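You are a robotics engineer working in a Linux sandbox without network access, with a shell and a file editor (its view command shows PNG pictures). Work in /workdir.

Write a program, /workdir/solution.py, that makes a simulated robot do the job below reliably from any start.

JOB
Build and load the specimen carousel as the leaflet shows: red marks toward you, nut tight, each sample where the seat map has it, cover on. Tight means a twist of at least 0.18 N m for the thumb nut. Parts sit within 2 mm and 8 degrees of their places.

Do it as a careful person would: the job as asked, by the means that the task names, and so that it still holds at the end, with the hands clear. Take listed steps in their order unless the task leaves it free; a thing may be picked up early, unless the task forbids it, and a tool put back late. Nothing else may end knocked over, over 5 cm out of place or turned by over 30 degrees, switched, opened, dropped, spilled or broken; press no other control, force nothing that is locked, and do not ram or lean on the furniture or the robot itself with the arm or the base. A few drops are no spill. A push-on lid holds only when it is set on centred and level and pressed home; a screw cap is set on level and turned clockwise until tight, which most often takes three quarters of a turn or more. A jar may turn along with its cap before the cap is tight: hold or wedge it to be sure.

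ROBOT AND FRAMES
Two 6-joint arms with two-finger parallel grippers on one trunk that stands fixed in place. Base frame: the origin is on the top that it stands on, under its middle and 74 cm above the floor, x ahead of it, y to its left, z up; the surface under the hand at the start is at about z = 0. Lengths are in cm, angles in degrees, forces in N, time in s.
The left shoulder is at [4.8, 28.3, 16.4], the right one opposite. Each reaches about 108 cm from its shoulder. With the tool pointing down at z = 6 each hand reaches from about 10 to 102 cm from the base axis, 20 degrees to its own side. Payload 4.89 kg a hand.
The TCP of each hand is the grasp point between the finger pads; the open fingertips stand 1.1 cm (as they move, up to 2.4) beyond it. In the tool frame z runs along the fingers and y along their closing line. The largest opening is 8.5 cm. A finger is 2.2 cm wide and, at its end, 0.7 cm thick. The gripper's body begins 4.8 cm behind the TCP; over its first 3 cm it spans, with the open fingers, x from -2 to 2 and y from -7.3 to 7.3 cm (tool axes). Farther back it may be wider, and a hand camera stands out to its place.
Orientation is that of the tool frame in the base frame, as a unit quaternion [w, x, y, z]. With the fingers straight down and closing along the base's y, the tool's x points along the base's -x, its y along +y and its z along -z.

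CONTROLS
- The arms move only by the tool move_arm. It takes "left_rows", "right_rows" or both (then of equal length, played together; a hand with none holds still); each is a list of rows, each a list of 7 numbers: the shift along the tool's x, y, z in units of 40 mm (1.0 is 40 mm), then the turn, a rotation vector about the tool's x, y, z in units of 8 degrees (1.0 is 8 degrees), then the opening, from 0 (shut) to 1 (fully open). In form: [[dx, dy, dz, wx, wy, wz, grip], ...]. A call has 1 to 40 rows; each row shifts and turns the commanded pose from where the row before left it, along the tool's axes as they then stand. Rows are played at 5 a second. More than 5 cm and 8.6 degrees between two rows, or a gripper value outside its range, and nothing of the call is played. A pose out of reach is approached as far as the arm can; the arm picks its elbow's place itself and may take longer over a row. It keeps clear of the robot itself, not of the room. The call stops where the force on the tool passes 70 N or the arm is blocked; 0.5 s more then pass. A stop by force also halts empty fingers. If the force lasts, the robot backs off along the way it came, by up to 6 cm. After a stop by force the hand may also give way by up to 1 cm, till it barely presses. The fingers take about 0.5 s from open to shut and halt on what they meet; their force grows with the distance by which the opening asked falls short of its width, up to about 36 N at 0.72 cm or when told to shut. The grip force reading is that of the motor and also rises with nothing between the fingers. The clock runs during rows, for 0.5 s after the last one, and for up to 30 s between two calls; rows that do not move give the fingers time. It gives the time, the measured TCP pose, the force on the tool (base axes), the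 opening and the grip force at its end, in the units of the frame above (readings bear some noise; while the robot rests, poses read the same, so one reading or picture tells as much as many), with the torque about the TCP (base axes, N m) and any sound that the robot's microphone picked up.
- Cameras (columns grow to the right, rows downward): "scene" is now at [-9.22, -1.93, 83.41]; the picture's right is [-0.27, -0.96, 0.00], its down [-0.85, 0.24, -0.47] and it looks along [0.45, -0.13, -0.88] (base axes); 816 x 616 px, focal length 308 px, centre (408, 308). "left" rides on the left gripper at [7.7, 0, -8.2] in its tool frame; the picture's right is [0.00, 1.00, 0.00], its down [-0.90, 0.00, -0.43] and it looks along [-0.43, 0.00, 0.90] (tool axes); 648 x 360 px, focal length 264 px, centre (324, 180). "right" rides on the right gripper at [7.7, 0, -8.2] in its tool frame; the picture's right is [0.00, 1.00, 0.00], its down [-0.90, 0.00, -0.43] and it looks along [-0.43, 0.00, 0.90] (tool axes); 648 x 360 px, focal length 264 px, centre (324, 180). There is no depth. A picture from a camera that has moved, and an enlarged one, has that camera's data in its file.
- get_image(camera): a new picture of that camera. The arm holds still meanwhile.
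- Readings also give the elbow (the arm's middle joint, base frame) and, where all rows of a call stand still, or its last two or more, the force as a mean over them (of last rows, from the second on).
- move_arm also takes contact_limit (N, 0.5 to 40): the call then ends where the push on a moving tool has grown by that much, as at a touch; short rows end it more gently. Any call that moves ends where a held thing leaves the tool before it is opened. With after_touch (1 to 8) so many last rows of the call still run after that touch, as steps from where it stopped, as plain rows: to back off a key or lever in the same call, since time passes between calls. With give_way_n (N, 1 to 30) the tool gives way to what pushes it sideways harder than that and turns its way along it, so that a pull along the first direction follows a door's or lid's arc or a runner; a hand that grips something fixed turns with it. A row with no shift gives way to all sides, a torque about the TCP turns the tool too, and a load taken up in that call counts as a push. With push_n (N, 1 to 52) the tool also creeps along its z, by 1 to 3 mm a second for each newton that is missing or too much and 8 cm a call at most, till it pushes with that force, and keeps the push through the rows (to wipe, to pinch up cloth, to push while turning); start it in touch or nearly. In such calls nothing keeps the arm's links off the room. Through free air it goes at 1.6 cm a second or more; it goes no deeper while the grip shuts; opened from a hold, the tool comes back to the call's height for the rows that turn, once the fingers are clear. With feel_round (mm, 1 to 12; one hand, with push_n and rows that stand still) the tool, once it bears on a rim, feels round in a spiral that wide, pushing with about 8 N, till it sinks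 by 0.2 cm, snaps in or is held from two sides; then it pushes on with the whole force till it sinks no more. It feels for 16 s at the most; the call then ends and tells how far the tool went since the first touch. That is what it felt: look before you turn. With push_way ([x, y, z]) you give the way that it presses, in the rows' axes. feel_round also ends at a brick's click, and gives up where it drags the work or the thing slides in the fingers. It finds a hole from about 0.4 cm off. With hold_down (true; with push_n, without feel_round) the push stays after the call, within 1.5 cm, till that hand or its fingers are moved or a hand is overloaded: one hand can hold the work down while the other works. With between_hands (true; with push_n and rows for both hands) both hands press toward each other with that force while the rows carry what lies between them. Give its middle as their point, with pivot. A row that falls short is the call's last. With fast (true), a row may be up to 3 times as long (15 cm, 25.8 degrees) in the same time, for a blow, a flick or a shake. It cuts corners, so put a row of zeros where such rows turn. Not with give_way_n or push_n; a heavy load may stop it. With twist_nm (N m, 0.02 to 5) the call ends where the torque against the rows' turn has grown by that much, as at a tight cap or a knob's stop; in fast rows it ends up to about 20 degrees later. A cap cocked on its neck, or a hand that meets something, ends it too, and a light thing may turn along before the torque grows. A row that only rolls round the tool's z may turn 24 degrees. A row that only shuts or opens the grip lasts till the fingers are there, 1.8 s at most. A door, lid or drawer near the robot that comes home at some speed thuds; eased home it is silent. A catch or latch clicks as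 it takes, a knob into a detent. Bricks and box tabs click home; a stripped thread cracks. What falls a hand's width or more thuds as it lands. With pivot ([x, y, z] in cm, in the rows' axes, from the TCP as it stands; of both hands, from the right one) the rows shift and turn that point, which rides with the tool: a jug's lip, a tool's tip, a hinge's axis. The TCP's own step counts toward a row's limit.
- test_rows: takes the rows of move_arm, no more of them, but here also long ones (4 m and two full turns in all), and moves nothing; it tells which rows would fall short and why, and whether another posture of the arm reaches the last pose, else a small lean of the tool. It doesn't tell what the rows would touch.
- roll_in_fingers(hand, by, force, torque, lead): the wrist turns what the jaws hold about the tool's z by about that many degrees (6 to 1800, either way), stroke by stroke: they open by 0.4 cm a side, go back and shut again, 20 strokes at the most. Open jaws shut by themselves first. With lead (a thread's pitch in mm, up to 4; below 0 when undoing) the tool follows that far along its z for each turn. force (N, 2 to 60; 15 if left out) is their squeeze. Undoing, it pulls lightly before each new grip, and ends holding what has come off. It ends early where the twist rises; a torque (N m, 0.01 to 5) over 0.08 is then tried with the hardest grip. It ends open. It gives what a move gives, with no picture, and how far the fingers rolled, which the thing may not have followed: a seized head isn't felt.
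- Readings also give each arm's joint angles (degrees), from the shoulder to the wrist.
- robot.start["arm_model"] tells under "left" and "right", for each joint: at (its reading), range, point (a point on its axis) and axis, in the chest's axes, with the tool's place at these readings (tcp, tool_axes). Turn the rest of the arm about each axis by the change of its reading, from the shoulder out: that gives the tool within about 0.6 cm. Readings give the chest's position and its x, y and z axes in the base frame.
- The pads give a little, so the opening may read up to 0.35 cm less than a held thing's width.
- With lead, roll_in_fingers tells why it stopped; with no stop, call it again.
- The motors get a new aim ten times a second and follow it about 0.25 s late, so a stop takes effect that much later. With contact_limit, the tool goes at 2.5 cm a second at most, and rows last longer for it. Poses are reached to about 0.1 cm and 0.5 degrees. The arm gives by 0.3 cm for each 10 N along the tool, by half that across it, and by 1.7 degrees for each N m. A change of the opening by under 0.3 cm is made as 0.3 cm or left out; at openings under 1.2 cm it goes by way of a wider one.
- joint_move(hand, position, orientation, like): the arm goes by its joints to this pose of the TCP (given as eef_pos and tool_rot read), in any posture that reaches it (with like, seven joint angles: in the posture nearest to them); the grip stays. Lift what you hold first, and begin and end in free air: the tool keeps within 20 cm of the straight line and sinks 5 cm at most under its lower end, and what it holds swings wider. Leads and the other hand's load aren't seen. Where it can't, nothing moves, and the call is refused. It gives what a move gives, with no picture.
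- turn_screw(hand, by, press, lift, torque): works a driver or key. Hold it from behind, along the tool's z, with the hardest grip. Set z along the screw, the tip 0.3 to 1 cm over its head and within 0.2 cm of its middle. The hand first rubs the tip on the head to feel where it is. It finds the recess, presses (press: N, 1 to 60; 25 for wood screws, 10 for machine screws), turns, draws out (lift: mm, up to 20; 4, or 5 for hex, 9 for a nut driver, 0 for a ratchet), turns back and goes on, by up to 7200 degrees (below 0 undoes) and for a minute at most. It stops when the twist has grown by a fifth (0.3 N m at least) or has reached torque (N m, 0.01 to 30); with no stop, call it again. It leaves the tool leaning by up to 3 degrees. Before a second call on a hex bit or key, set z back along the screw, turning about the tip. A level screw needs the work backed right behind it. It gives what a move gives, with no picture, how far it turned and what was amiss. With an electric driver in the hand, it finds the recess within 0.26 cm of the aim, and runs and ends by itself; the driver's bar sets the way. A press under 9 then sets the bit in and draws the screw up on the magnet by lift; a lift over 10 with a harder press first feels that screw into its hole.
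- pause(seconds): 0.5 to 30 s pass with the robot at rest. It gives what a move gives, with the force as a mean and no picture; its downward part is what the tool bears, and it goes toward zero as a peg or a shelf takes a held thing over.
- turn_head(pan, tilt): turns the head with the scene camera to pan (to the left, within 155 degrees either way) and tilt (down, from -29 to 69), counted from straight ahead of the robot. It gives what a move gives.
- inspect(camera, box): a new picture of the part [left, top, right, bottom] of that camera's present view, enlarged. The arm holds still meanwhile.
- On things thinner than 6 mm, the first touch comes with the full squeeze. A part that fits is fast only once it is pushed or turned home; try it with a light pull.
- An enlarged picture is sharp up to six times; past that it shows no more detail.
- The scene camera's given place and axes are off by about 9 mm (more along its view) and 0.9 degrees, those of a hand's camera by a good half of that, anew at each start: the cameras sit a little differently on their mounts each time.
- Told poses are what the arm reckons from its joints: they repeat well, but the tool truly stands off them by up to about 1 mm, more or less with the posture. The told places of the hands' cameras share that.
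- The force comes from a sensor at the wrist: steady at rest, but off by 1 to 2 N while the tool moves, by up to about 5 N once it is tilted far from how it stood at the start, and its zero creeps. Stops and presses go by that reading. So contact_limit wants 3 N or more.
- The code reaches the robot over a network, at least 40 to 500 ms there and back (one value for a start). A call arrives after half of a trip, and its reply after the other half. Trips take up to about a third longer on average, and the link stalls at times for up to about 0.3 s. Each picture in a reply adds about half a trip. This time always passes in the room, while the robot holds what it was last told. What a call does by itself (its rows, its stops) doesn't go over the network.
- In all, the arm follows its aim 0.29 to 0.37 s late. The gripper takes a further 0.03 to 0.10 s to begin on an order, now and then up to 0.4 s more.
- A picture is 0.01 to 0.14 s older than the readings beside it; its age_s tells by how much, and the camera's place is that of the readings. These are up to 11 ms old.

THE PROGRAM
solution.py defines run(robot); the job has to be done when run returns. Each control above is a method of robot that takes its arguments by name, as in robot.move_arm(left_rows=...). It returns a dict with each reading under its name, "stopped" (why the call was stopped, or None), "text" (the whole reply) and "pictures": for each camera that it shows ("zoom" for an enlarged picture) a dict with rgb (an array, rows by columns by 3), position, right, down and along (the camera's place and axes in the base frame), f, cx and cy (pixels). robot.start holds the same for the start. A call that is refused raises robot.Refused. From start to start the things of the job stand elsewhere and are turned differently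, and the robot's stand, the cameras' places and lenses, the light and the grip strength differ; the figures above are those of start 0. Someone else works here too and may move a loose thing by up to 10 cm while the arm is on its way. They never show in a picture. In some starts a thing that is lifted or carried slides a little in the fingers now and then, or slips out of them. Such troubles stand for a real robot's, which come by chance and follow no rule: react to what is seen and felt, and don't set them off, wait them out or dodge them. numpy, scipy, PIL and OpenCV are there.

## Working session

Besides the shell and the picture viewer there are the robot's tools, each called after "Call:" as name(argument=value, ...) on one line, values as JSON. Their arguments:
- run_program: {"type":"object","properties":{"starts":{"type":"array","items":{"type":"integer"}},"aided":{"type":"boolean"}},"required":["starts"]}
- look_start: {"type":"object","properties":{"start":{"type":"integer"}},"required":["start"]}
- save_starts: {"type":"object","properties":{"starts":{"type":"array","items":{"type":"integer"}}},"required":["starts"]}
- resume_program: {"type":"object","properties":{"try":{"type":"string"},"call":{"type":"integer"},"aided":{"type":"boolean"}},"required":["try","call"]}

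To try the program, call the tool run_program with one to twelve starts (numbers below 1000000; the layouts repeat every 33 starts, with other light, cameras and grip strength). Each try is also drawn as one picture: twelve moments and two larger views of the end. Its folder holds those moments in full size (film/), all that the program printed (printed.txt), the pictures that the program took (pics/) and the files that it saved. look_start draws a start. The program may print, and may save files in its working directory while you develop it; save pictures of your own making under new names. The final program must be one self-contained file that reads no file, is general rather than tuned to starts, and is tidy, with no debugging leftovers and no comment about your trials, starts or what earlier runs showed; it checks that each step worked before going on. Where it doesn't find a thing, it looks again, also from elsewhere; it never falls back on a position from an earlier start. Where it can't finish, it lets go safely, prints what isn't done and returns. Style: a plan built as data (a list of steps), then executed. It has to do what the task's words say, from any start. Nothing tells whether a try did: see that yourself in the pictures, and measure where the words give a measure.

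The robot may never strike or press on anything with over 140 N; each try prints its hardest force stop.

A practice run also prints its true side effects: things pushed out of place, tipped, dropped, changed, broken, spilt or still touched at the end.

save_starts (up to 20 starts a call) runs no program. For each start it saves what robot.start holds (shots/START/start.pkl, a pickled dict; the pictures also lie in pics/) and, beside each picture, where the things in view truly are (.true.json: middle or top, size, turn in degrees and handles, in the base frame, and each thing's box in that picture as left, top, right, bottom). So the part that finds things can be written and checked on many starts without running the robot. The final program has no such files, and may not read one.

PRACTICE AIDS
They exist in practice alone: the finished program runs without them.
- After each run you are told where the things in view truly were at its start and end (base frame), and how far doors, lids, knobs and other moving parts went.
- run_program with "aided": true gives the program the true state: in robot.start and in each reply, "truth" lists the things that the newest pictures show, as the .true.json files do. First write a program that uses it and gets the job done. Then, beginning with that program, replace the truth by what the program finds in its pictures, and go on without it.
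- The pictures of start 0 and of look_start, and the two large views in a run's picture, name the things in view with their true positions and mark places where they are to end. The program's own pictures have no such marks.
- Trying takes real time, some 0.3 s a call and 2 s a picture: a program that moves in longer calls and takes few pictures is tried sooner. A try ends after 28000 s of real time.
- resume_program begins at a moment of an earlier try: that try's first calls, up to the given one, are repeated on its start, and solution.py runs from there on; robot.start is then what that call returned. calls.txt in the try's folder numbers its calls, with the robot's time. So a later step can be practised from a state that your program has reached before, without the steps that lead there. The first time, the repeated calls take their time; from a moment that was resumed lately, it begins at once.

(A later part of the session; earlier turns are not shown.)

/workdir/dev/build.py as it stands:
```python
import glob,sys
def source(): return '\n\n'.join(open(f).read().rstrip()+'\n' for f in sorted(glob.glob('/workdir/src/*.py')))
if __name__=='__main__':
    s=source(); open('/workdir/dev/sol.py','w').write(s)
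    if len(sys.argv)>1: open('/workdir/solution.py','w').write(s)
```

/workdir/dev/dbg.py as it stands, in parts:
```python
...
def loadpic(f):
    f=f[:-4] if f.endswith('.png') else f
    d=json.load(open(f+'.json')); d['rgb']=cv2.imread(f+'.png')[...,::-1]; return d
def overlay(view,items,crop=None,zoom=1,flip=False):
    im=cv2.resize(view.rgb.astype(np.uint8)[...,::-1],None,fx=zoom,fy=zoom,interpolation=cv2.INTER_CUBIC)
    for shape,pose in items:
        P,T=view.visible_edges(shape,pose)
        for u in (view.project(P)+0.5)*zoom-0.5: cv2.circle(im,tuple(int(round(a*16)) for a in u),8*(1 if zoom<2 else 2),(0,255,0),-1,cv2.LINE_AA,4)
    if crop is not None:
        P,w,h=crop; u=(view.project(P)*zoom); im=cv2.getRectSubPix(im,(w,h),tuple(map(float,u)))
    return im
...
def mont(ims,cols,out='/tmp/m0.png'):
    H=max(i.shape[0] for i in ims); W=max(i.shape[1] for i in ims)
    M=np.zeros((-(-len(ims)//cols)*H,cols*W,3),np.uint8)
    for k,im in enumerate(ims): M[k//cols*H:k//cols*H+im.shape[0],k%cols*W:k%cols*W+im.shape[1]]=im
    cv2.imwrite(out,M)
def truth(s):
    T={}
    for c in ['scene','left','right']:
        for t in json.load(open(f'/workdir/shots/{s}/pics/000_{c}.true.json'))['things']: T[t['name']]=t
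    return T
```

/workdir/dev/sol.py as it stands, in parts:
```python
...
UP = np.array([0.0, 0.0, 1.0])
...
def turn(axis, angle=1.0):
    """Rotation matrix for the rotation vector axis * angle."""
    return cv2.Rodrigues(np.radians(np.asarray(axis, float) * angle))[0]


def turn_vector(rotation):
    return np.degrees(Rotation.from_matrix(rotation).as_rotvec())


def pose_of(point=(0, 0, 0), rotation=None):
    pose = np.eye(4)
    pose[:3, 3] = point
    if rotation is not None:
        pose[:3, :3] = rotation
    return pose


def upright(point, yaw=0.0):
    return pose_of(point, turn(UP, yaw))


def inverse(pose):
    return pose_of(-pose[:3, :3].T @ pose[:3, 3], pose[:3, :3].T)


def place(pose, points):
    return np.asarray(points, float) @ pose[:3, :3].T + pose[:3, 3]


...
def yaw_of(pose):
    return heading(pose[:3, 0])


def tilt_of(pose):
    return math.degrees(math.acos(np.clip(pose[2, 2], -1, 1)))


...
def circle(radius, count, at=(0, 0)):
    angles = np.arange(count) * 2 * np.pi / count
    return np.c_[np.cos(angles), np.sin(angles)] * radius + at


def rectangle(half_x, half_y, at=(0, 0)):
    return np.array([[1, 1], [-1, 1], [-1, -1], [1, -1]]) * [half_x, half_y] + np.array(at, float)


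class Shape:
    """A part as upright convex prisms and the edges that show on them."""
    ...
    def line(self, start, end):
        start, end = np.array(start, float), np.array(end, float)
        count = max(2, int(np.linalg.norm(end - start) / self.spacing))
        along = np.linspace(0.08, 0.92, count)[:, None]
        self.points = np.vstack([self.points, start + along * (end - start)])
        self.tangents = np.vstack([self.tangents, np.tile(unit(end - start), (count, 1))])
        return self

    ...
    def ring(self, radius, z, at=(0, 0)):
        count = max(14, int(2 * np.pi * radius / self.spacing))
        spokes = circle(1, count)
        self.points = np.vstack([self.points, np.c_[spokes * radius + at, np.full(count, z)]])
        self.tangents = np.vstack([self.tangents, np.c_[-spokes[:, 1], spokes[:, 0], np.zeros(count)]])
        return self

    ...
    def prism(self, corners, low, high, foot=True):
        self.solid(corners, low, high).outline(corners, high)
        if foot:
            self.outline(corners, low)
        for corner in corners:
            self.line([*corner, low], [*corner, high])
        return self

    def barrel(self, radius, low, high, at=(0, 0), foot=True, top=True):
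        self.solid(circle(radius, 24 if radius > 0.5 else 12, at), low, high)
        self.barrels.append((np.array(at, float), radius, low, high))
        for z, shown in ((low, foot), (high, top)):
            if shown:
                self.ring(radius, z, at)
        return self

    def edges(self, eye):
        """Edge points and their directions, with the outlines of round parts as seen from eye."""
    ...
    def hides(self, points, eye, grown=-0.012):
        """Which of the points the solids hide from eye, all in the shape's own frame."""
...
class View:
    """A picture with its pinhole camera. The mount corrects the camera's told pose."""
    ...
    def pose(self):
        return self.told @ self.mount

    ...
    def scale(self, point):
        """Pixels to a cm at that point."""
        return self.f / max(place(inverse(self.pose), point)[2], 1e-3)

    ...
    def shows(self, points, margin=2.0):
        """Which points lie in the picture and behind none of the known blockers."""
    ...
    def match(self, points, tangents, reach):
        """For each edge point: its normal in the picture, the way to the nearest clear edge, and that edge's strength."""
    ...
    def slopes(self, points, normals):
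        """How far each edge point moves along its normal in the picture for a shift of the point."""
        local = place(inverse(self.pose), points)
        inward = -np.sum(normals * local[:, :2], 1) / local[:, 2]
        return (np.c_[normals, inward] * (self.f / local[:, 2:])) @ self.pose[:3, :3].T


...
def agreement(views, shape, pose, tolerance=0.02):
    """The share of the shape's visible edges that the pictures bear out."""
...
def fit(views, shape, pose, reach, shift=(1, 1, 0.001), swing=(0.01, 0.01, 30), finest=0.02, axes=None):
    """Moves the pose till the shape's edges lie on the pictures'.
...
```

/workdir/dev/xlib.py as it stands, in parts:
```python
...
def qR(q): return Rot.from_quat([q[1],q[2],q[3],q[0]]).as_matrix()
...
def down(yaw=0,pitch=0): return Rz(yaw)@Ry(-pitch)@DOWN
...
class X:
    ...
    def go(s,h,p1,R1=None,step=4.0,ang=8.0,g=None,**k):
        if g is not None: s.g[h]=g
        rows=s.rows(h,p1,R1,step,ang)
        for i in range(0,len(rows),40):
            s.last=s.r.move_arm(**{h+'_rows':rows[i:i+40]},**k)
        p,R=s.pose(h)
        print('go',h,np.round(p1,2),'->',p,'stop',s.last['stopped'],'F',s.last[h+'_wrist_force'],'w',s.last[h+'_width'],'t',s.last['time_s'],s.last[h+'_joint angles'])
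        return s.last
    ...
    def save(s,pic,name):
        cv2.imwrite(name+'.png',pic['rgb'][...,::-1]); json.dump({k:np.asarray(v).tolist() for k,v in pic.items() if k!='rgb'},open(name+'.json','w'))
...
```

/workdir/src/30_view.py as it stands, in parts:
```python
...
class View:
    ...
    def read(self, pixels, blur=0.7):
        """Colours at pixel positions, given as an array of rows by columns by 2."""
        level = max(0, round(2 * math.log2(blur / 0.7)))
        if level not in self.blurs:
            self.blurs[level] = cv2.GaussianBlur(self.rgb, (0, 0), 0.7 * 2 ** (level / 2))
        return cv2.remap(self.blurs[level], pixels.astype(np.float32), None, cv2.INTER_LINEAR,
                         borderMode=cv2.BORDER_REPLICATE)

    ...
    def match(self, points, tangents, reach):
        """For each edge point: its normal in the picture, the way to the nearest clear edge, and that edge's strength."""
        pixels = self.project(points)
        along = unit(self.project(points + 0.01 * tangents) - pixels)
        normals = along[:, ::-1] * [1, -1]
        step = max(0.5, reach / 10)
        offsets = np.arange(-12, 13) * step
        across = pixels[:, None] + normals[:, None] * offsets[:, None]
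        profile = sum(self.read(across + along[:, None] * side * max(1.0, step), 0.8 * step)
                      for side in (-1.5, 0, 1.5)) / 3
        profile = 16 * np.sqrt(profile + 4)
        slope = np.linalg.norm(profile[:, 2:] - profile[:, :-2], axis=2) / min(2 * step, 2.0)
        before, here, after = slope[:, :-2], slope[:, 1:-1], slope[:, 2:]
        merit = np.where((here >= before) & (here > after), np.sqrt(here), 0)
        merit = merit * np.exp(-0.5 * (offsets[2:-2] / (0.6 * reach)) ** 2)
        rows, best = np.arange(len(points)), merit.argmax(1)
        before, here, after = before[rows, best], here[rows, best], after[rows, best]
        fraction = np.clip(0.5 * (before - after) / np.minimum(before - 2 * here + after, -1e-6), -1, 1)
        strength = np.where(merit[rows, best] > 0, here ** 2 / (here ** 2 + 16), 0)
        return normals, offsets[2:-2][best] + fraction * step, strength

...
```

View /tmp/m0.png

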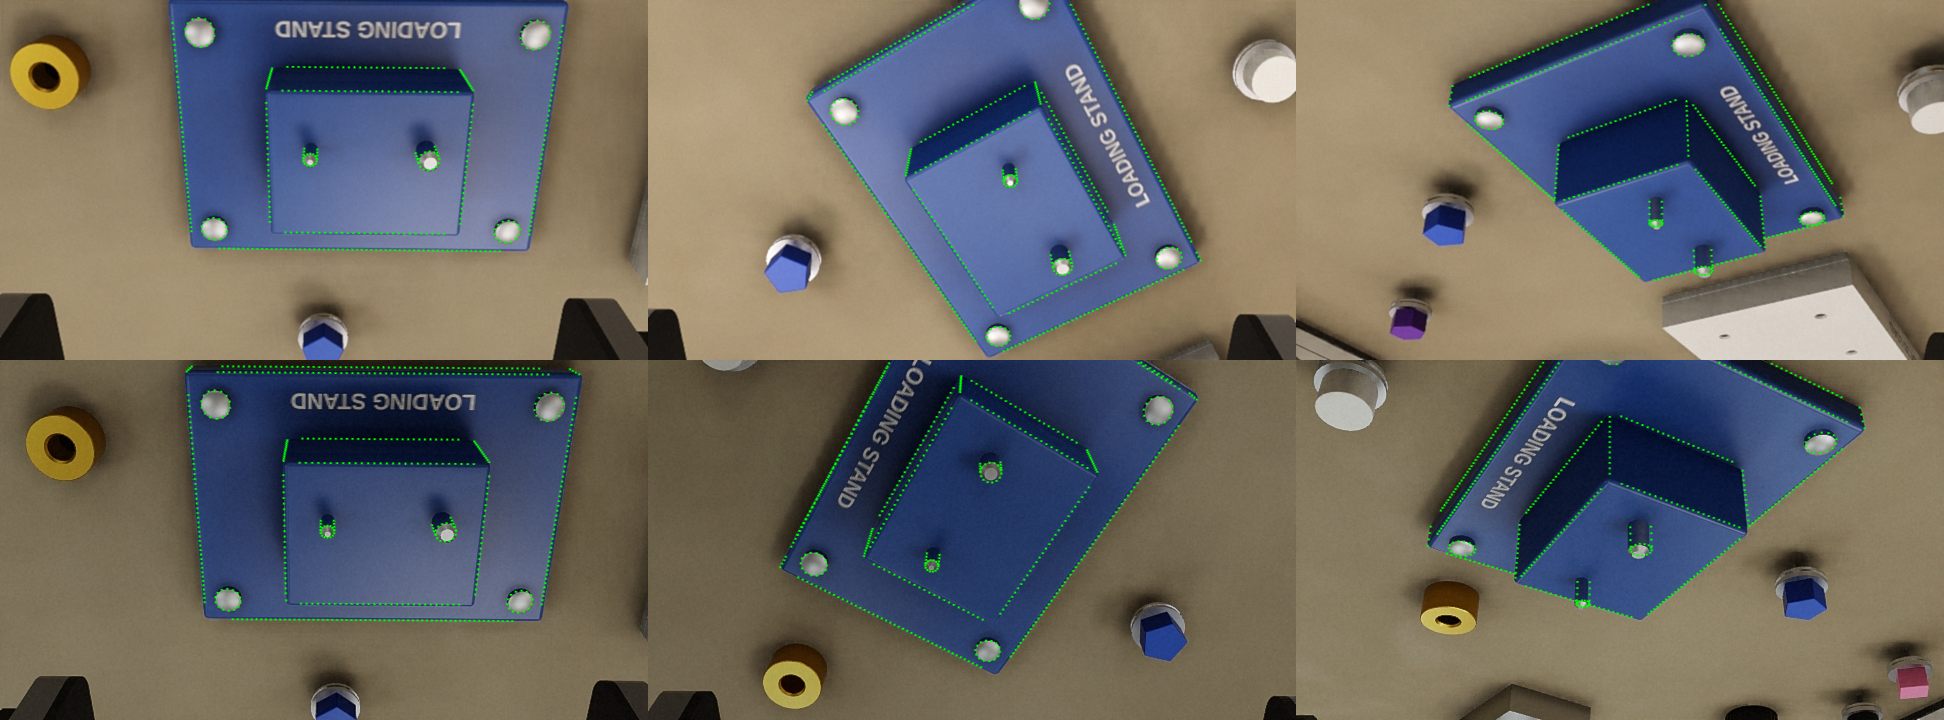

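```bash
cd /workdir/dev; cat > bundle.py <<'EOF'
from dbg import *
def bundle(p,items,mounts,reach=0.3,fixed=(),free_mount=True,n=16,fine=0.02,quiet=False):
    """items: list of dict(name,make,views,pose,free(6 sigmas)); view.key names its mount; view.rel -> pose is in tool frame"""
    names=[k for k in p if k not in fixed]; p=dict(p); N=len(names); keys=list(mounts); M=N+6*len(keys)+6*len(items)
    class Rec(dict):
        def __getitem__(s,k): s.used.add(k); return dict.__getitem__(s,k)
    for it in range(n):
        span=max(fine,reach*0.75**it); A=np.zeros((M,M)); b=np.zeros(M)
        for gi,g in enumerate(items):
            q=Rec(p); q.used=set(); sh=g['make'](q); pose=g['pose']
            sd={k:g['make']({**p,nm:p[nm]+1e-5}) for k,nm in enumerate(names) if nm in q.used}
            for v in g['views']:
                v.mount=mounts[v.key]
                eye=place(inverse(pose),v.eye); P,T=sh.edges(eye)
                Pw,Tw=place(pose,P),T@pose[:3,:3].T; ok=~sh.hides(P,eye)&v.shows(Pw)
                if ok.sum()<5: continue
                px=max(2,span*v.scale(pose[:3,3])); nr,off,st=v.match(Pw[ok],Tw[ok],px); sp=px/2.5
                w=np.sqrt(st)/(1+(off/(1.3*sp))**2)/sp*g.get('w',1); S=v.slopes(Pw[ok],nr)*w[:,None]; J=np.zeros((ok.sum(),M))
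                for k,s2 in sd.items():
                    P2=s2.edges(eye)[0]
                    if P2.shape==P.shape: J[:,k]=np.sum(S*(((P2-P)/1e-5)[ok]@pose[:3,:3].T),1)
                o=N+6*len(keys)+6*gi; J[:,o:o+3]=S; J[:,o+3:o+6]=np.cross(Pw[ok]-pose[:3,3],S); ax=v.pose[:3,:3]
                o=N+6*keys.index(v.key); J[:,o:o+6]=-np.c_[S@ax,np.cross(Pw[ok]-v.eye,S)@ax]
                A+=J.T@J; b+=J.T@(off*w)
        pr=np.r_[[0.05]*N,([.5]*3+[.01]*3 if free_mount else [1e-7]*6)*len(keys),np.ravel([g.get('free',[1,1,1e-7,1e-7,1e-7,.1]) for g in items])]
        d=np.linalg.solve(A+np.diag(1/pr**2),b)
        for k,nm in enumerate(names): p[nm]+=d[k]
        for k,key in enumerate(keys):
            e=d[N+6*k:N+6*k+6]; mounts[key]=mounts[key]@pose_of(e[:3],turn(np.degrees(e[3:])))
        for gi,g in enumerate(items):
            o=N+6*len(keys)+6*gi; e=d[o:o+6]; g['pose']=pose_of(g['pose'][:3,3]+e[:3],turn(np.degrees(e[3:]))@g['pose'][:3,:3])
    if quiet: return p
    print(' '.join(f'{k}={x:.3f}' for k,x in p.items() if k in names))
    for k,m in mounts.items(): print(k,m[:3,3],turn_vector(m[:3,:3]))
    for g in items: print(' ',g['name'],g['pose'][:3,3],round(yaw_of(g['pose']),2),round(tilt_of(g['pose']),1),[round(agreement([v],g['make'](p),g['pose']),2) for v in g['views']])
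    return p
EOF
cat > m2.py <<'EOF'
from bundle import *
D='/workdir/runs/007_start0/'
mounts=pickle.load(open('/tmp/mounts.pkl','rb'))
def views(n,ks=None):
    out=[]
    for f in sorted(glob.glob(D+n+'_*png')):
        if ks is not None and int(f[-5]) not in ks: continue
        key=f.split('_')[-2]; v=View(loadpic(f),mounts[key]); v.key=key; out.append(v)
    return out
def stand(p):
    s=Shape(0.2).prism(rectangle(p['bx'],p['by']),0,p['bh'],foot=False).prism(rectangle(p['kx'],p['ky']),p['bh'],p['kh'])
    for x in (-1,1):
        for y in (-1,1): s.ring(p['sr'],p['sz'],(x*p['sx'],y*p['sy']))
    s.barrel(p['r1'],p['kh'],p['ph']-p['c'],(p['px'],p['py']),foot=False).barrel(p['r2'],p['kh'],p['ph']-p['c'],(p['px'],-p['py']),foot=False)
    return s.ring(p['t1'],p['ph'],(p['px'],p['py'])).ring(p['t2'],p['ph'],(p['px'],-p['py']))
def shuttle(p):
    s=Shape(0.12).prism(rectangle(p['hx'],p['hy'],(p['ho'],0)),0,p['hh'],foot=False)
    s.ring(p['h1'],p['hh'],(p['hpx'],p['hpy'])).ring(p['h2'],p['hh'],(p['hpx'],-p['hpy']))
    s.barrel(p['pr'],p['hh'],p['pt']-.15,foot=False,top=False).ring(p['ptr'],p['pt'])
    return s.barrel(p['ir'],p['hh'],p['it']-.15,(p['ix'],0),foot=False,top=False).ring(p['itr'],p['it'],(p['ix'],0))
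def turret(p):
    s=Shape(0.2).barrel(p['fr'],0,p['fh'],foot=False).barrel(p['tr'],p['fh'],p['th']).barrel(p['ur'],p['th'],p['uh'])
    for a in circle(p['seat'],10): s.ring(p['seatr'],p['th'],a)
    return s.ring(p['uhole'],p['uh']).ring(p['ihole'],p['th'],(p['tix'],0))
def sleeve(p): return Shape(.08).barrel(p['slr'],0,p['slh'],foot=False).ring(p['slc'],p['slh'])
def nut(p): return Shape(.08).barrel(p['nr'],0,p['nh']-.1,foot=False,top=False).ring(p['ntr'],p['nh']).ring(p['nc'],p['nh'])
def sample(n,name):
    def make(p):
        s=Shape(.07).barrel(p['pin'],0,p['d0'],top=False).barrel(p['dr'],p['d0'],p['d1'])
        return s.prism(circle(p['c'+name],n),p['d1'],p['top']) if n else s.barrel(p['c'+name],p['d1'],p['top'])
    return make
def cover(p): return Shape(.15).barrel(p['kr'],p['ch'],p['kt']-.15).ring(p['ktr'],p['kt']).ring(p['cr'],p['ch']).ring(p['cr'],0)
def block(p):
    s=Shape(.3).prism(rectangle(p['wx'],p['wy']),0,p['wh'],foot=False)
    for x in (-1,1):
        for y in range(-2,3): s.ring(p['whr'],p['wh'],(x*p['whx'],y*p['why']))
    return s
p=dict(bx=4.42,by=6.03,bh=1,kx=2.33,ky=2.97,kh=3.45,sr=.45,sz=1.2,sx=3.5,sy=5.2,r1=.3,r2=.2,ph=4.35,c=.12,px=-.6,py=1.7,t1=.18,t2=.08,
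 hx=2.3,hy=2.7,ho=0,hh=1.5,h1=.34,h2=.24,hpx=-.6,hpy=1.7,pr=.4,pt=5.5,ptr=.3,ir=.2,it=3.8,ix=1.8,itr=.08,
 fr=6.05,fh=.2,tr=5.7,th=.8,ur=1.2,uh=2.0,seat=4.5,seatr=.2,uhole=.43,ihole=.25,tix=1.8,slr=1.08,slh=1.2,slc=.5,nr=1.28,nh=1.2,ntr=1.2,nc=.42,
 pin=.16,d0=.8,d1=1.15,dr=.95,top=2.05,kr=1,ch=3.8,kt=5.4,ktr=.85,cr=6,wx=4.4,wy=11.2,wh=1.6,whr=.2,whx=2.2,why=4.4)
T={n.split()[0]:t for n,t in truth(0).items()}
def tp(n,o=0): return upright(T[n]['centre'][:2]+[0],T[n]['yaw']+o)
items=[dict(name='stand',make=stand,views=views('stand_right',range(4))+views('stand_left') if 0 else [v for i,v in enumerate(views('stand')) if i<9],pose=upright([25.5,-4.5,0])),
 dict(name='shuttle',make=shuttle,views=views('stage'),pose=tp('stage',90)),dict(name='turret',make=turret,views=views('stub'),pose=tp('stub',90)),
 dict(name='sleeve',make=sleeve,views=views('height',range(3)),pose=tp('height')),dict(name='nut',make=nut,views=views('thumb'),pose=tp('thumb')),
 dict(name='cover',make=cover,views=views('dust'),pose=tp('dust')),dict(name='block',make=block,views=views('block'),pose=upright([26.5,17,0]))]
for n,k,ks in [('azurite',5,range(4)),('alumina',0,range(4)),('graphite',0,None),('rhodonite',4,None),('fluorite',6,None),('sulphur',5,(0,1)),('beam',0,(0,1)),('garnet',6,(0,1))]:
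    p['c'+n]=.82 if k else .72; items.append(dict(name=n,make=sample(k,n),views=views(n,ks),pose=tp(n,90)))
for g in items[1:]: g['pose']=fit(g['views'],g['make'](p),g['pose'],0.2)
p=bundle(p,items,mounts,0.15,n=14)
pickle.dump((p,mounts),open('/tmp/dims.pkl','wb'))
ims=[overlay(g['views'][k],[(g['make'](p),g['pose'])]) for g in items[1:7] for k in [1]]
ims+=[overlay(g['views'][-1 if g['name'] in('azurite','alumina') else 1],[(g['make'](p),g['pose'])],(g['pose'][:3,3]+UP,648,360),2) for g in items[7:13]]
mont(ims,3)
EOF
time python3 m2.py
```

```text
bx=4.425 by=6.122 bh=1.080 kx=2.352 ky=2.953 kh=3.554 sr=0.453 sz=1.315 sx=3.516 sy=5.191 r1=0.273 r2=0.146 ph=4.395 c=0.038 px=-0.584 py=1.705 t1=0.223 t2=0.082 hx=2.326 hy=2.724 ho=-0.015 hh=1.438 h1=0.325 h2=0.224 hpx=-0.620 hpy=1.706 pr=0.397 pt=5.591 ptr=0.307 ir=0.193 it=3.747 ix=1.860 itr=0.080 fr=6.071 fh=0.175 tr=5.631 th=0.808 ur=1.235 uh=1.985 seat=4.389 seatr=0.184 uhole=0.405 ihole=0.297 tix=1.825 slr=1.077 slh=1.234 slc=0.514 nr=1.342 nh=1.240 ntr=1.230 nc=0.460 pin=0.164 d0=0.833 d1=1.207 dr=0.960 top=2.079 kr=1.085 ch=3.893 kt=5.580 ktr=0.965 cr=6.031 wx=4.457 wy=11.302 wh=1.673 whr=0.162 whx=2.315 why=4.523 cazurite=0.814 calumina=0.751 cgraphite=0.735 crhodonite=0.824 cfluorite=0.840 csulphur=0.830 cbeam=0.748 cgarnet=0.876
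right [0.262 0.254 0.227] [ 0.237 -0.238 -0.479]
left [-0.232 -0.114 -0.066] [ 0.306 -0.193 -0.364]
  stand [25.422 -4.513  0.   ] -0.02 0.0 [0.68, 0.51, 0.58, 0.53, 0.65, 0.67, 0.59, 0.79, 0.73]
  shuttle [ 30.859 -23.884  -0.001] 174.12 0.0 [0.85, 0.75, 0.58, 0.85]
  turret [ 27.135 -39.816  -0.001] 78.81 0.0 [0.72, 0.74, 0.64, 0.76]
  sleeve [ 23.396 -14.801   0.   ] -154.01 0.0 [0.91, 0.97, 0.92]
  nut [ 40.989 -18.062   0.001] 46.99 0.0 [0.84, 0.66, 0.94, 0.79]
  cover [39.491 15.083 -0.001] -86.11 0.0 [0.57, 0.49, 0.57, 0.52]
  block [26.333 16.946  0.001] -0.13 0.0 [0.97, 0.83, 0.9, 0.89]
  azurite [33.837 -5.777  0.   ] -37.36 0.0 [0.83, 0.83, 0.75, 0.68]
  alumina [16.448 -4.1    0.001] 118.93 0.0 [0.89, 0.8, 0.61, 0.81]
  graphite [ 44.091 -13.413   0.002] 73.07 0.0 [0.74, 0.77, 0.87, 0.79]
  rhodonite [42.466 -8.771  0.003] -0.48 0.0 [0.57, 0.79, 0.9, 0.88]
  fluorite [40.801  0.094  0.   ] -163.25 0.0 [0.41, 0.57, 0.52, 0.57]
  sulphur [15.404 18.646 -0.   ] -137.05 0.0 [0.86, 0.69]
  beam [18.467 30.934  0.   ] -97.99 0.0 [0.82, 0.77]
  garnet [9.092 8.353 0.   ] 155.26 0.0 [0.37, 0.31]
real	0m4.880s
user	0m7.576s
sys	0m0.469s
```

View /tmp/m0.png

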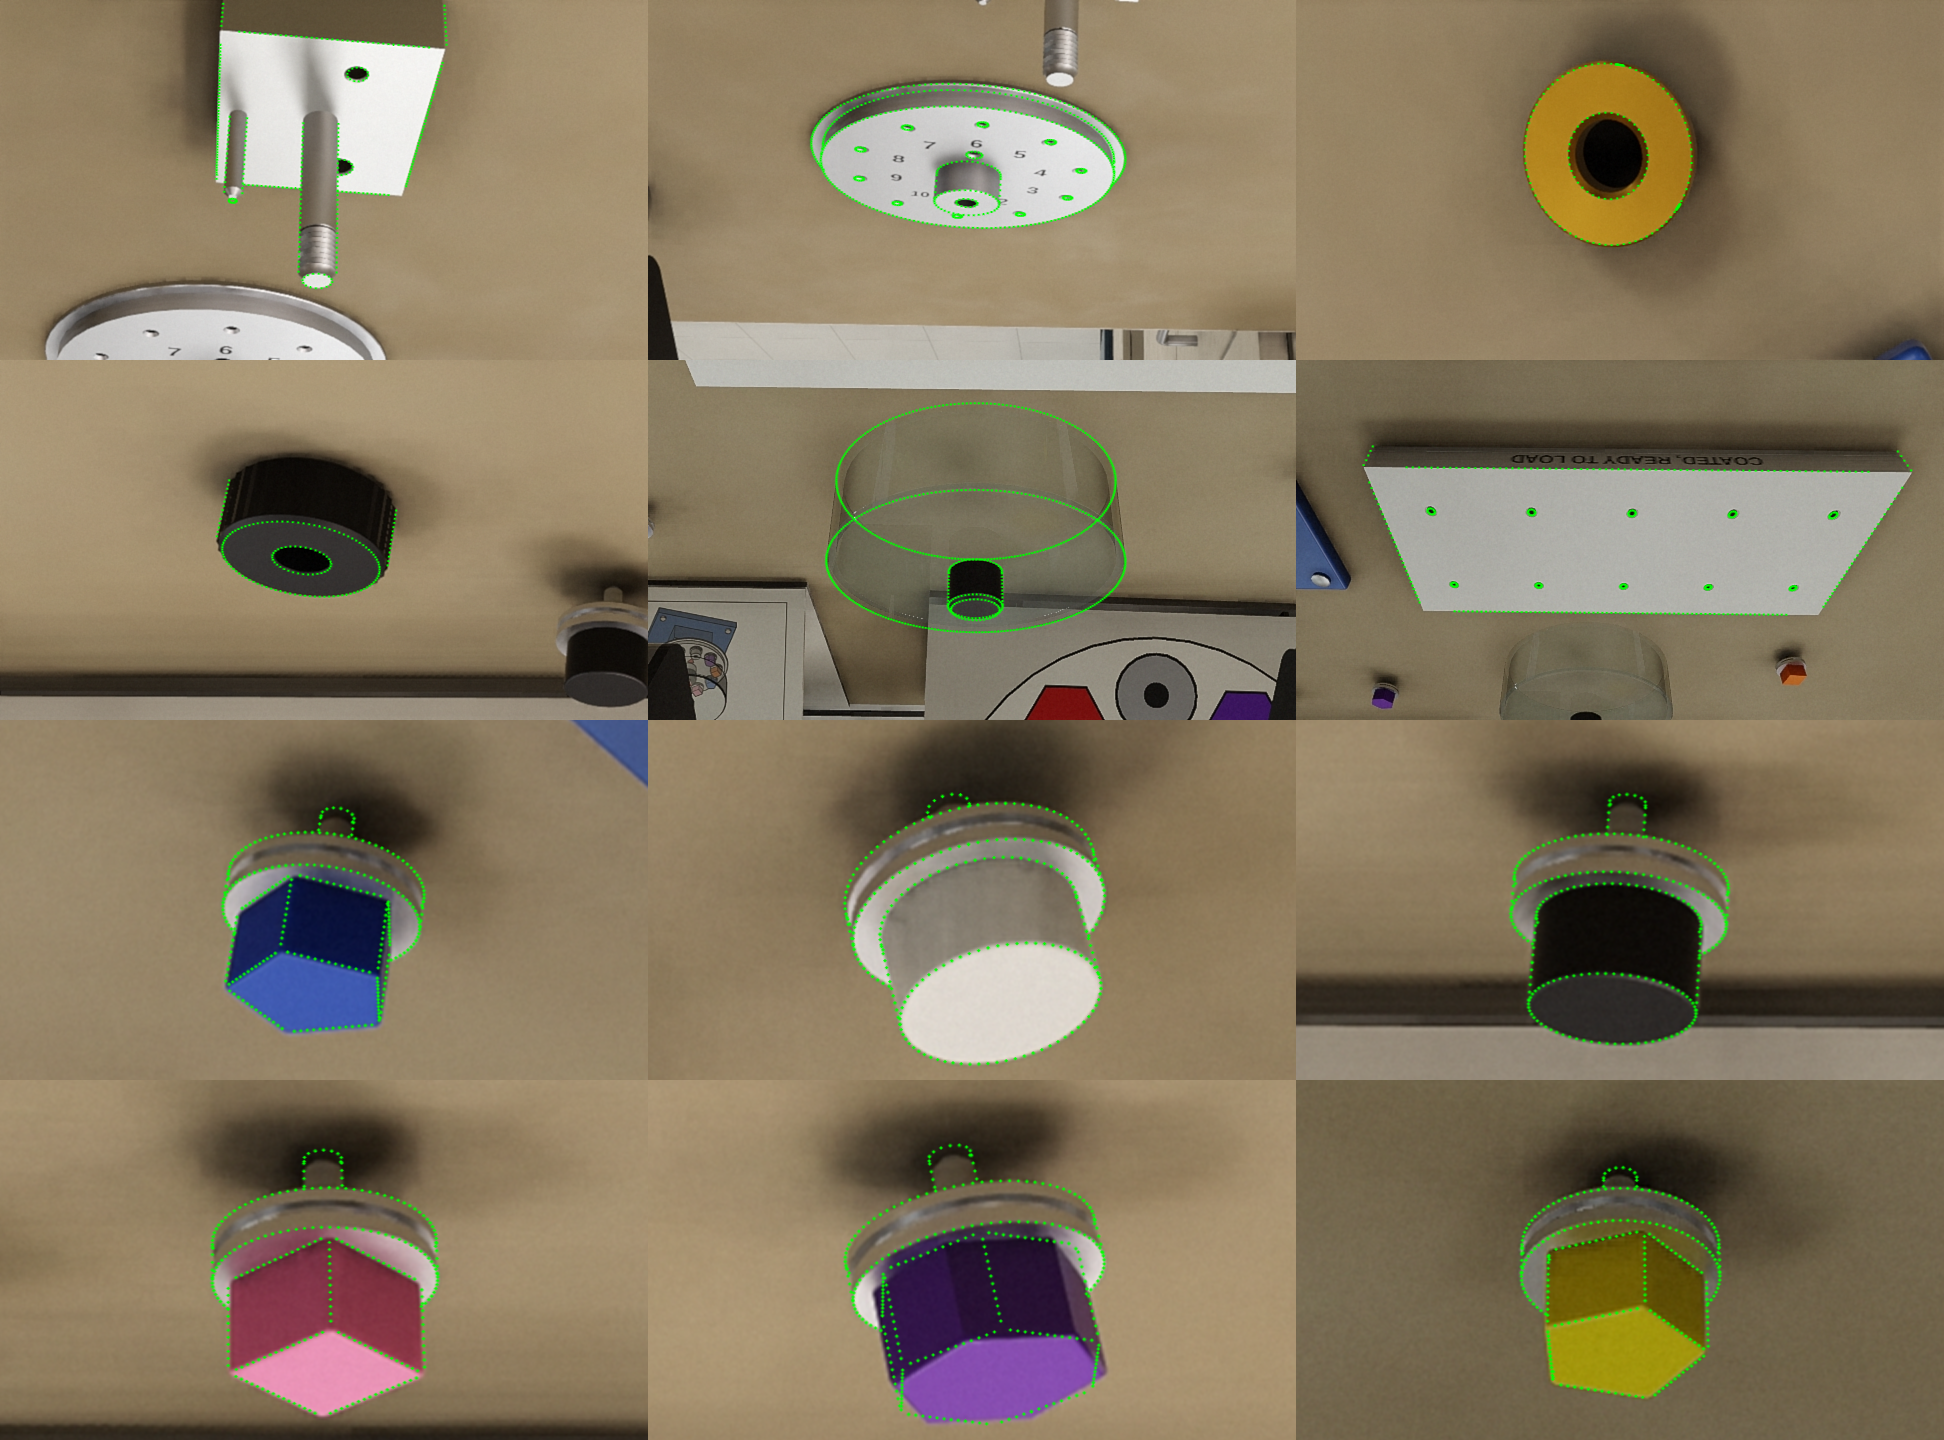

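```bash
cd /workdir/dev; python3 - <<'EOF'
s=open('../src/30_view.py').read()
s=s.replace("""        profile = 16 * np.sqrt(profile + 4)
""","""        profile = profile * 8 / np.sqrt(profile.mean(1, keepdims=True) + 4)
""")
open('../src/30_view.py','w').write(s)
s=open('m2.py').read()
s=s.replace("items.append(dict(name=n,make=sample(k,n),views=views(n,ks),pose=tp(n,90)))","items.append(dict(name=n,make=sample(k,n),views=views(n,ks),pose=tp(n,0 if k==6 else 90)))")
s=s.replace("p=bundle(p,items,mounts,0.15,n=14)","""p.update(whx=2.3,why=4.5,seat=4.4,hh=1.4)
def finger(w,tip):
    def make(p):
        s=Shape(.1); z=tip+p['fz']
        for sg in (-1,1):
            y0=sg*(w/2+p['fy']); y1=sg*(w/2+p['ft']); ys=sg*(w/2+p['fs'])
            s.line([-p['fx'],y0,z-3.5],[-p['fx'],y0,z-.8]) if w>1 else 0
            s.line([-.5,y0,z],[.5,y0,z]) if w>3 else 0
            s.line([p['fcx'],y0,z-p['fcz']],[p['fcx'],y1,z-p['fcz']])
            s.line([p['fx'],y1,z-3.5],[p['fx'],y1,z-.8]).line([p['fx'],ys,z-3.5],[p['fx'],ys,z-.8]).line([p['fx'],ys,z-p['fl']],[p['fx'],y1,z-p['fl']])
        return s
    return make
p.update(fz=0,fy=0,ft=.75,fs=.13,fx=1.1,fcx=.85,fcz=.1,fl=3.75)
NOM=pose_of([7.7,0,-8.185],np.array([[0,1,0],[-.9027,0,-.4302],[-.4302,0,.9027]]).T)
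FI=[]
for g,w,tip in [('g100',8.53,1.12),('g70',6.01,1.88),('g50',4.2,2.24),('g35',3.0,2.36),('g25',2.12,2.42),('closed',0,2.42)]:
    v=View(loadpic('/workdir/runs/006_start0/'+g),mounts['right']); v.key='right'
    FI.append(dict(name=g,make=finger(w,tip),views=[v],pose=v.told@inverse(NOM),free=[1e-7]*6,w=.5))
p=bundle(p,items+FI,mounts,0.15,n=14,fixed='whx why wh pt uh kt fx fcx'.split())
mont([overlay(g['views'][0],[(g['make'](p),g['pose'])],(place(g['pose'],[0,0,0]),900,380),3 if g['name']!='closed' else 1) for g in FI[::2]+FI[-1:]],2,'/tmp/m1.png')
""")
open('m2.py','w').write(s)
EOF
time python3 m2.py
```

```text
bx=4.404 by=6.086 bh=1.061 kx=2.338 ky=2.932 kh=3.529 sr=0.441 sz=1.302 sx=3.498 sy=5.157 r1=0.268 r2=0.137 ph=4.376 c=0.074 px=-0.578 py=1.703 t1=0.224 t2=0.087 hx=2.311 hy=2.707 ho=-0.011 hh=1.433 h1=0.344 h2=0.241 hpx=-0.619 hpy=1.697 pr=0.396 ptr=0.298 ir=0.194 it=3.732 ix=1.853 itr=0.074 fr=6.036 fh=0.175 tr=5.711 th=0.727 ur=1.214 seat=4.314 seatr=0.167 uhole=0.424 ihole=0.302 tix=1.759 slr=1.072 slh=1.223 slc=0.515 nr=1.336 nh=1.245 ntr=1.222 nc=0.462 pin=0.160 d0=0.825 d1=1.195 dr=0.953 top=2.069 kr=1.075 ch=3.803 ktr=0.936 cr=6.015 wx=4.434 wy=11.267 whr=0.176 cazurite=0.812 calumina=0.747 cgraphite=0.732 crhodonite=0.820 cfluorite=0.816 csulphur=0.823 cbeam=0.739 cgarnet=0.840 fz=0.013 fy=0.020 ft=0.676 fs=0.155 fcz=-0.028 fl=3.764
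right [0.268 0.254 0.349] [ 0.254 -0.256 -0.562]
left [-0.242 -0.113  0.093] [ 0.375 -0.165 -0.391]
  stand [25.425 -4.523  0.   ] 0.08 0.0 [0.62, 0.55, 0.56, 0.52, 0.62, 0.69, 0.56, 0.78, 0.73]
  shuttle [ 30.854 -23.91   -0.001] 174.24 0.0 [0.84, 0.75, 0.62, 0.86]
  turret [ 27.165 -39.763  -0.001] 78.75 0.0 [0.69, 0.55, 0.49, 0.68]
  sleeve [ 23.425 -14.765   0.   ] -154.04 0.0 [0.91, 0.97, 0.92]
  nut [ 40.991 -18.018   0.001] 47.0 0.0 [0.67, 0.7, 0.95, 0.87]
  cover [39.492 15.084 -0.001] -86.2 0.0 [0.56, 0.53, 0.53, 0.48]
  block [26.371 16.935  0.001] -0.1 0.0 [0.97, 0.83, 0.93, 0.85]
  azurite [33.806 -5.771  0.   ] -37.05 0.0 [0.81, 0.81, 0.77, 0.59]
  alumina [16.495 -4.122  0.001] 118.93 0.0 [0.89, 0.78, 0.6, 0.78]
  graphite [ 44.08  -13.391   0.002] 73.11 0.0 [0.73, 0.77, 0.85, 0.78]
  rhodonite [42.456 -8.775  0.003] -0.33 0.0 [0.58, 0.82, 0.89, 0.88]
  fluorite [40.79   0.041  0.001] 96.55 0.0 [0.58, 0.82, 0.79, 0.81]
  sulphur [15.433 18.599 -0.   ] -136.77 0.0 [0.89, 0.57]
  beam [18.475 30.79   0.   ] -98.0 0.0 [0.82, 0.68]
  garnet [ 9.12   8.452 -0.   ] 55.32 0.0 [0.42, 0.38]
  g100 [ 39.781 -32.014   7.986] -180.0 179.5 [0.88]
  g70 [ 39.925 -31.982   7.97 ] -180.0 179.5 [0.93]
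  g50 [ 39.92  -31.993   7.995] 180.0 179.5 [0.92]
  g35 [ 39.962 -32.053   7.988] -179.99 179.5 [0.91]
  g25 [ 39.937 -31.994   8.013] 180.0 179.6 [0.91]
  closed [ 39.821 -31.938   8.016] 179.97 179.5 [0.23]
real	0m5.968s
user	0m9.326s
sys	0m0.424s
```

View /tmp/m1.png

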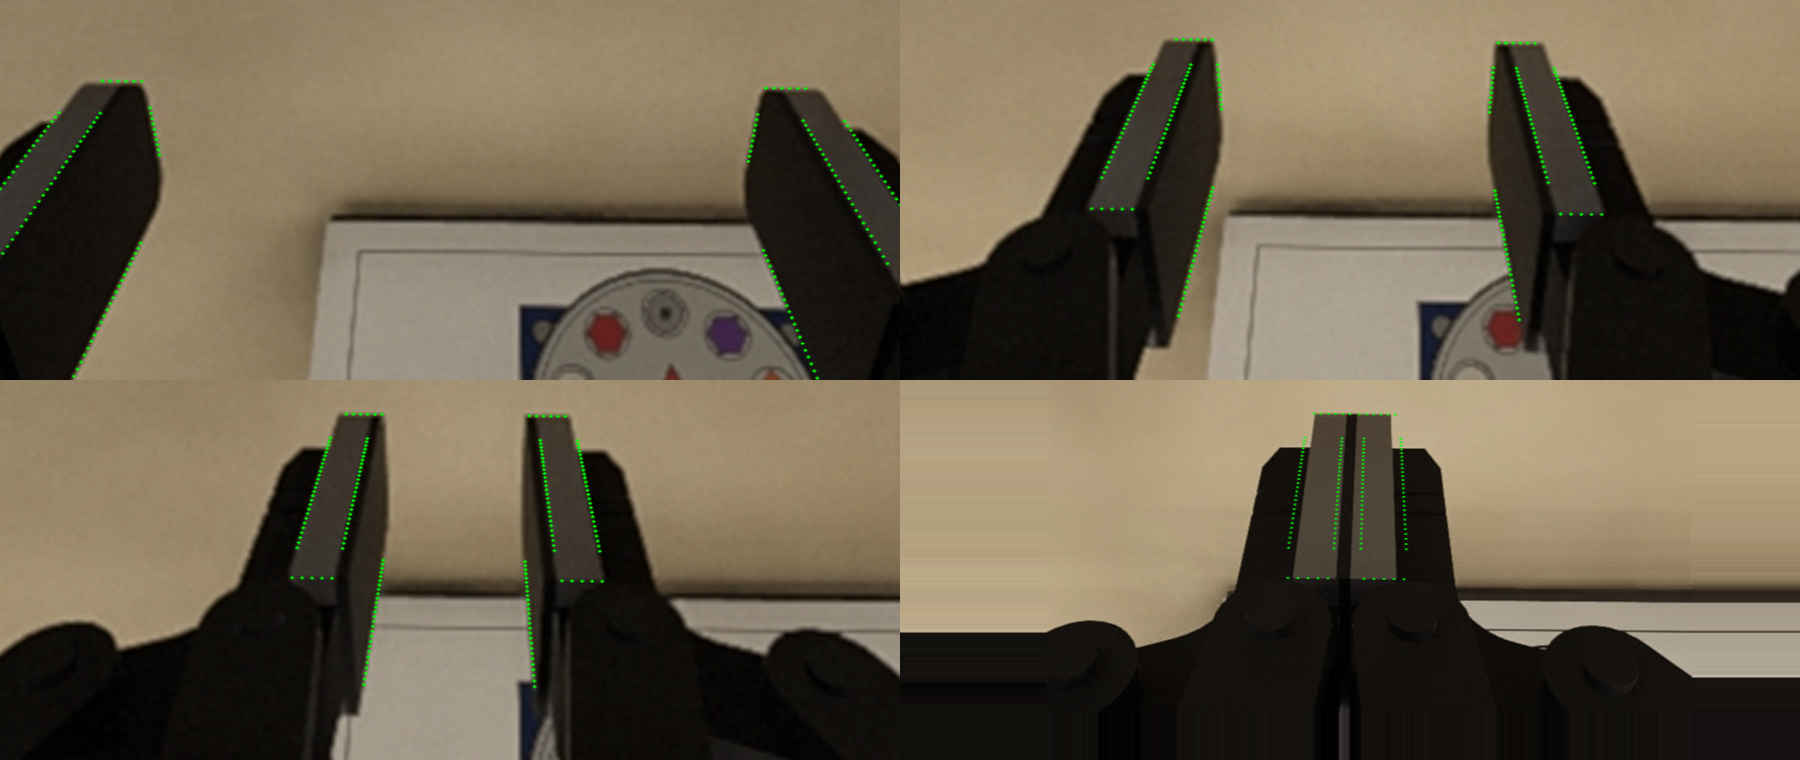

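```bash
cd /workdir
cat > solution.py <<'EOF'
import sys,os,time; sys.path.insert(0,'/workdir/dev')
from xlib import *
def run(robot):
    x=X(robot); h='right'; t0=time.time()
    x.go(h,[30,-14,33],down(0,0))
    x.go(h,[25,-6,12],down(0,0))
    def seq(name,rows):
        out=[]
        for rw in rows:
            r=robot.move_arm(right_rows=rw); x.last=r; out.append(r[h+'_eef_pos']+r[h+'_joint angles'])
        print(name); print(np.array(out)[:,[0,1,2,3,4,6,7,8,9]].round(2).tolist())
    # tangential (joint 1) direction is about (-0.88,0.47)
    seq('tang+',[[[.88*.02/4,.47*.02/4,0,0,0,0,1]]]*22)
    seq('tang-',[[[-.88*.02/4,-.47*.02/4,0,0,0,0,1]]]*22)
    seq('rad+',[[[-.47*.02/4,.88*.02/4,0,0,0,0,1]]]*22)
    seq('down',[[[0,0,.2/4,0,0,0,1]]]*16)
    seq('updown',[[[0,0,-.5/4,0,0,0,1],[0,0,0,0,0,0,1],[0,0,.5/4,0,0,0,1]]]*6)
    seq('side',[[[.88*.4/4,.47*.4/4,0,0,0,0,1],[0,0,0,0,0,0,1],[-.88*.4/4,-.47*.4/4,0,0,0,0,1]]]*6)
    print('real',time.time()-t0, x.last['time_s'])
    for P,yaw,pitch,nm in [([25,-6,15],0,0,'a'),([30,-10,25],150,0,'b'),([30,-10,25],160,35,'c'),([20,-22,25],130,25,'d'),([30,-14,40],90,0,'e'),([55,-22,45],90,0,'f'),([55,-45,40],90,20,'g'),([65,-45,35],90,25,'h')]:
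        x.go(h,P,down(yaw,pitch)); r=robot.get_image(camera=h); p=r['pictures'][h]; x.save(p,nm); x.last=r
        A=np.array([p['right'],p['down'],p['along']]).T; R=A@np.array([[0,1,0],[-.9027,0,-.4302],[-.4302,0,.9027]])
        print(nm,'cam in tool',(R.T@(p['position']-r[h+'_eef_pos'])).round(3),np.degrees(Rot.from_matrix(qR(r[h+'_tool_rot']).T@R).as_rotvec()).round(2))
    print('real',time.time()-t0, x.last['time_s'])
EOF
```

```text
(no output)
```

Call:
run_program(starts=[0])

```text
start 0: the program crashed; ended at 92 s after 98 calls; force stops 0; side effects: none; picture: runs/008_start0/film.png
truly, at the start (base frame, cm): stage shuttle middle [30.9, -24.0, 2.8], turned 84.0 degrees; height sleeve middle [23.5, -14.8, 0.6], turned -154.0 degrees; stub turret middle [27.2, -39.8, 1.0], turned -11.0 degrees; beam current cup middle [18.6, 30.8, 1.0], turned 172.0 degrees; garnet sample middle [9.1, 8.6, 1.0], turned 59.0 degrees; alumina sample middle [16.6, -4.1, 1.0], turned 29.0 degrees; malachite sample middle [9.1, 24.8, 1.0], turned 47.0 degrees; sulphur sample middle [15.6, 18.6, 1.0], turned 151.0 degrees; graphite sample middle [44.1, -13.4, 1.0], turned -17.0 degrees; rhodonite sample middle [42.5, -8.8, 1.0], turned -91.0 degrees; azurite sample middle [33.9, -5.8, 1.0], turned -110.0 degrees; carnelian sample middle [37.0, 29.2, 1.0], turned -49.0 degrees; fluorite sample middle [40.9, 0.0, 1.0], turned 97.0 degrees; dust cover middle [39.6, 15.2, 2.7], turned -87.0 degrees; thumb nut middle [41.1, -18.0, 0.6], turned 47.0 degrees; seat map middle [57.4, 24.4, 12.8], turned -93.0 degrees
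truly, at the end (base frame, cm): stage shuttle middle [30.9, -24.0, 2.8], turned 84.0 degrees; height sleeve middle [23.5, -14.8, 0.6], turned -154.0 degrees; stub turret middle [27.2, -39.8, 1.0], turned -11.0 degrees; beam current cup middle [18.6, 30.8, 1.0], turned 172.0 degrees; garnet sample middle [9.1, 8.6, 1.0], turned 59.0 degrees; alumina sample middle [16.6, -4.1, 1.0], turned 29.0 degrees; malachite sample middle [9.1, 24.8, 1.0], turned 47.0 degrees; sulphur sample middle [15.6, 18.6, 1.0], turned 151.0 degrees; graphite sample middle [44.1, -13.4, 1.0], turned -17.0 degrees; rhodonite sample middle [42.5, -8.8, 1.0], turned -91.0 degrees; azurite sample middle [33.9, -5.8, 1.0], turned -110.0 degrees; carnelian sample middle [37.0, 29.2, 1.0], turned -49.0 degrees; fluorite sample middle [40.9, 0.0, 1.0], turned 97.0 degrees; dust cover middle [39.6, 15.2, 2.7], turned -87.0 degrees; thumb nut middle [41.1, -18.0, 0.6], turned 47.0 degrees; stub storage block middle [26.5, 17.0, 0.8], turned -90.0 degrees
 43.2], [25.19, -5.58, 11.98, 43.2, -4.2, 129.4, 125.2, 90.0, 43.2], [25.2, -5.49, 11.97, 43.3, -4.0, 129.3, 125.2, 90.0, 43.3]]
down
[[25.2, -5.48, 11.79, 43.3, -3.9, 129.4, 125.6, 90.0, 43.3], [25.2, -5.49, 11.56, 43.3, -3.6, 129.6, 126.0, 90.0, 43.3], [25.21, -5.47, 11.4, 43.3, -3.4, 129.8, 126.3, 90.0, 43.3], [25.23, -5.48, 11.16, 43.3, -3.2, 130.0, 126.8, 90.0, 43.3], [25.21, -5.47, 11.0, 43.3, -3.0, 130.1, 127.1, 90.0, 43.3], [25.2, -5.5, 10.78, 43.3, -2.8, 130.3, 127.5, 90.0, 43.3], [25.21, -5.49, 10.56, 43.3, -2.6, 130.5, 127.9, 90.0, 43.3], [25.2, -5.49, 10.4, 43.3, -2.4, 130.6, 128.3, 90.0, 43.3], [25.21, -5.48, 10.18, 43.3, -2.1, 130.8, 128.7, 90.0, 43.3], [25.2, -5.49, 9.99, 43.3, -1.9, 131.0, 129.0, 90.0, 43.3], [25.18, -5.49, 9.79, 43.3,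 -1.7, 131.1, 129.4, 90.0, 43.3], [25.18, -5.47, 9.61, 43.3, -1.5, 131.3, 129.8, 90.0, 43.3], [25.21, -5.48, 9.38, 43.3, -1.3, 131.5, 130.2, 90.0, 43.3], [25.19, -5.48, 9.19, 43.3, -1.0, 131.6, 130.6, 90.0, 43.3], [25.18, -5.47, 8.97, 43.3, -0.8, 131.8, 131.0, 90.0, 43.3], [25.2, -5.5, 8.77, 43.3, -0.6, 131.9, 131.4, 90.0, 43.3]]
updown
[[25.2, -5.49, 8.8, 43.3, -0.6, 131.9, 131.3, 90.0, 43.3], [25.2, -5.49, 8.79, 43.3, -0.6, 131.9, 131.3, 90.0, 43.3], [25.21, -5.48, 8.79, 43.3, -0.6, 131.9, 131.3, 90.0, 43.3], [25.2, -5.48, 8.8, 43.3, -0.6, 131.9, 131.3, 90.0, 43.3], [25.2, -5.48, 8.8, 43.3, -0.6, 131.9, 131.3, 90.0, 43.4], [25.18, -5.52, 8.81, 43.3, -0.6, 131.9, 131.3, 90.0, 43.3]]
side
[[25.2, -5.53, 8.82, 43.3, -0.7, 132.0, 131.3, 90.0, 43.3], [25.19, -5.51, 8.8, 43.3, -0.6, 132.0, 131.3, 90.0, 43.3], [25.2, -5.5, 8.79, 43.3, -0.6, 131.9, 131.3, 90.0, 43.3], [25.21, -5.5, 8.79, 43.3, -0.6, 131.9, 131.3, 90.0, 43.3], [25.21, -5.5, 8.79, 43.3, -0.6, 131.9, 131.4, 90.0, 43.3], [25.21, -5.5, 8.78, 43.3, -0.6, 131.9, 131.4, 90.0, 43.3]]
real 46.1665825843811 91.3
go right [25 -6 15] -> [24.98 -6.07 15.07] stop None F [-0.2, 0.1, -0.7] w 8.53 t 92.4 [42.8, -7.8, 0.0, 127.2, 119.3, 89.8, 42.8]
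Traceback (most recent call last):
  File "solution.py", line 23, in run
    print(nm,'cam in tool',(R.T@(p['position']-r[h+'_eef_pos'])).round(3),np.degrees(Rot.from_matrix(qR(r[h+'_tool_rot']).T@R).as_rotvec()).round(2))
                                               ~^^^^^^^^^^^^^^
KeyError: 'right_eef_pos'
```

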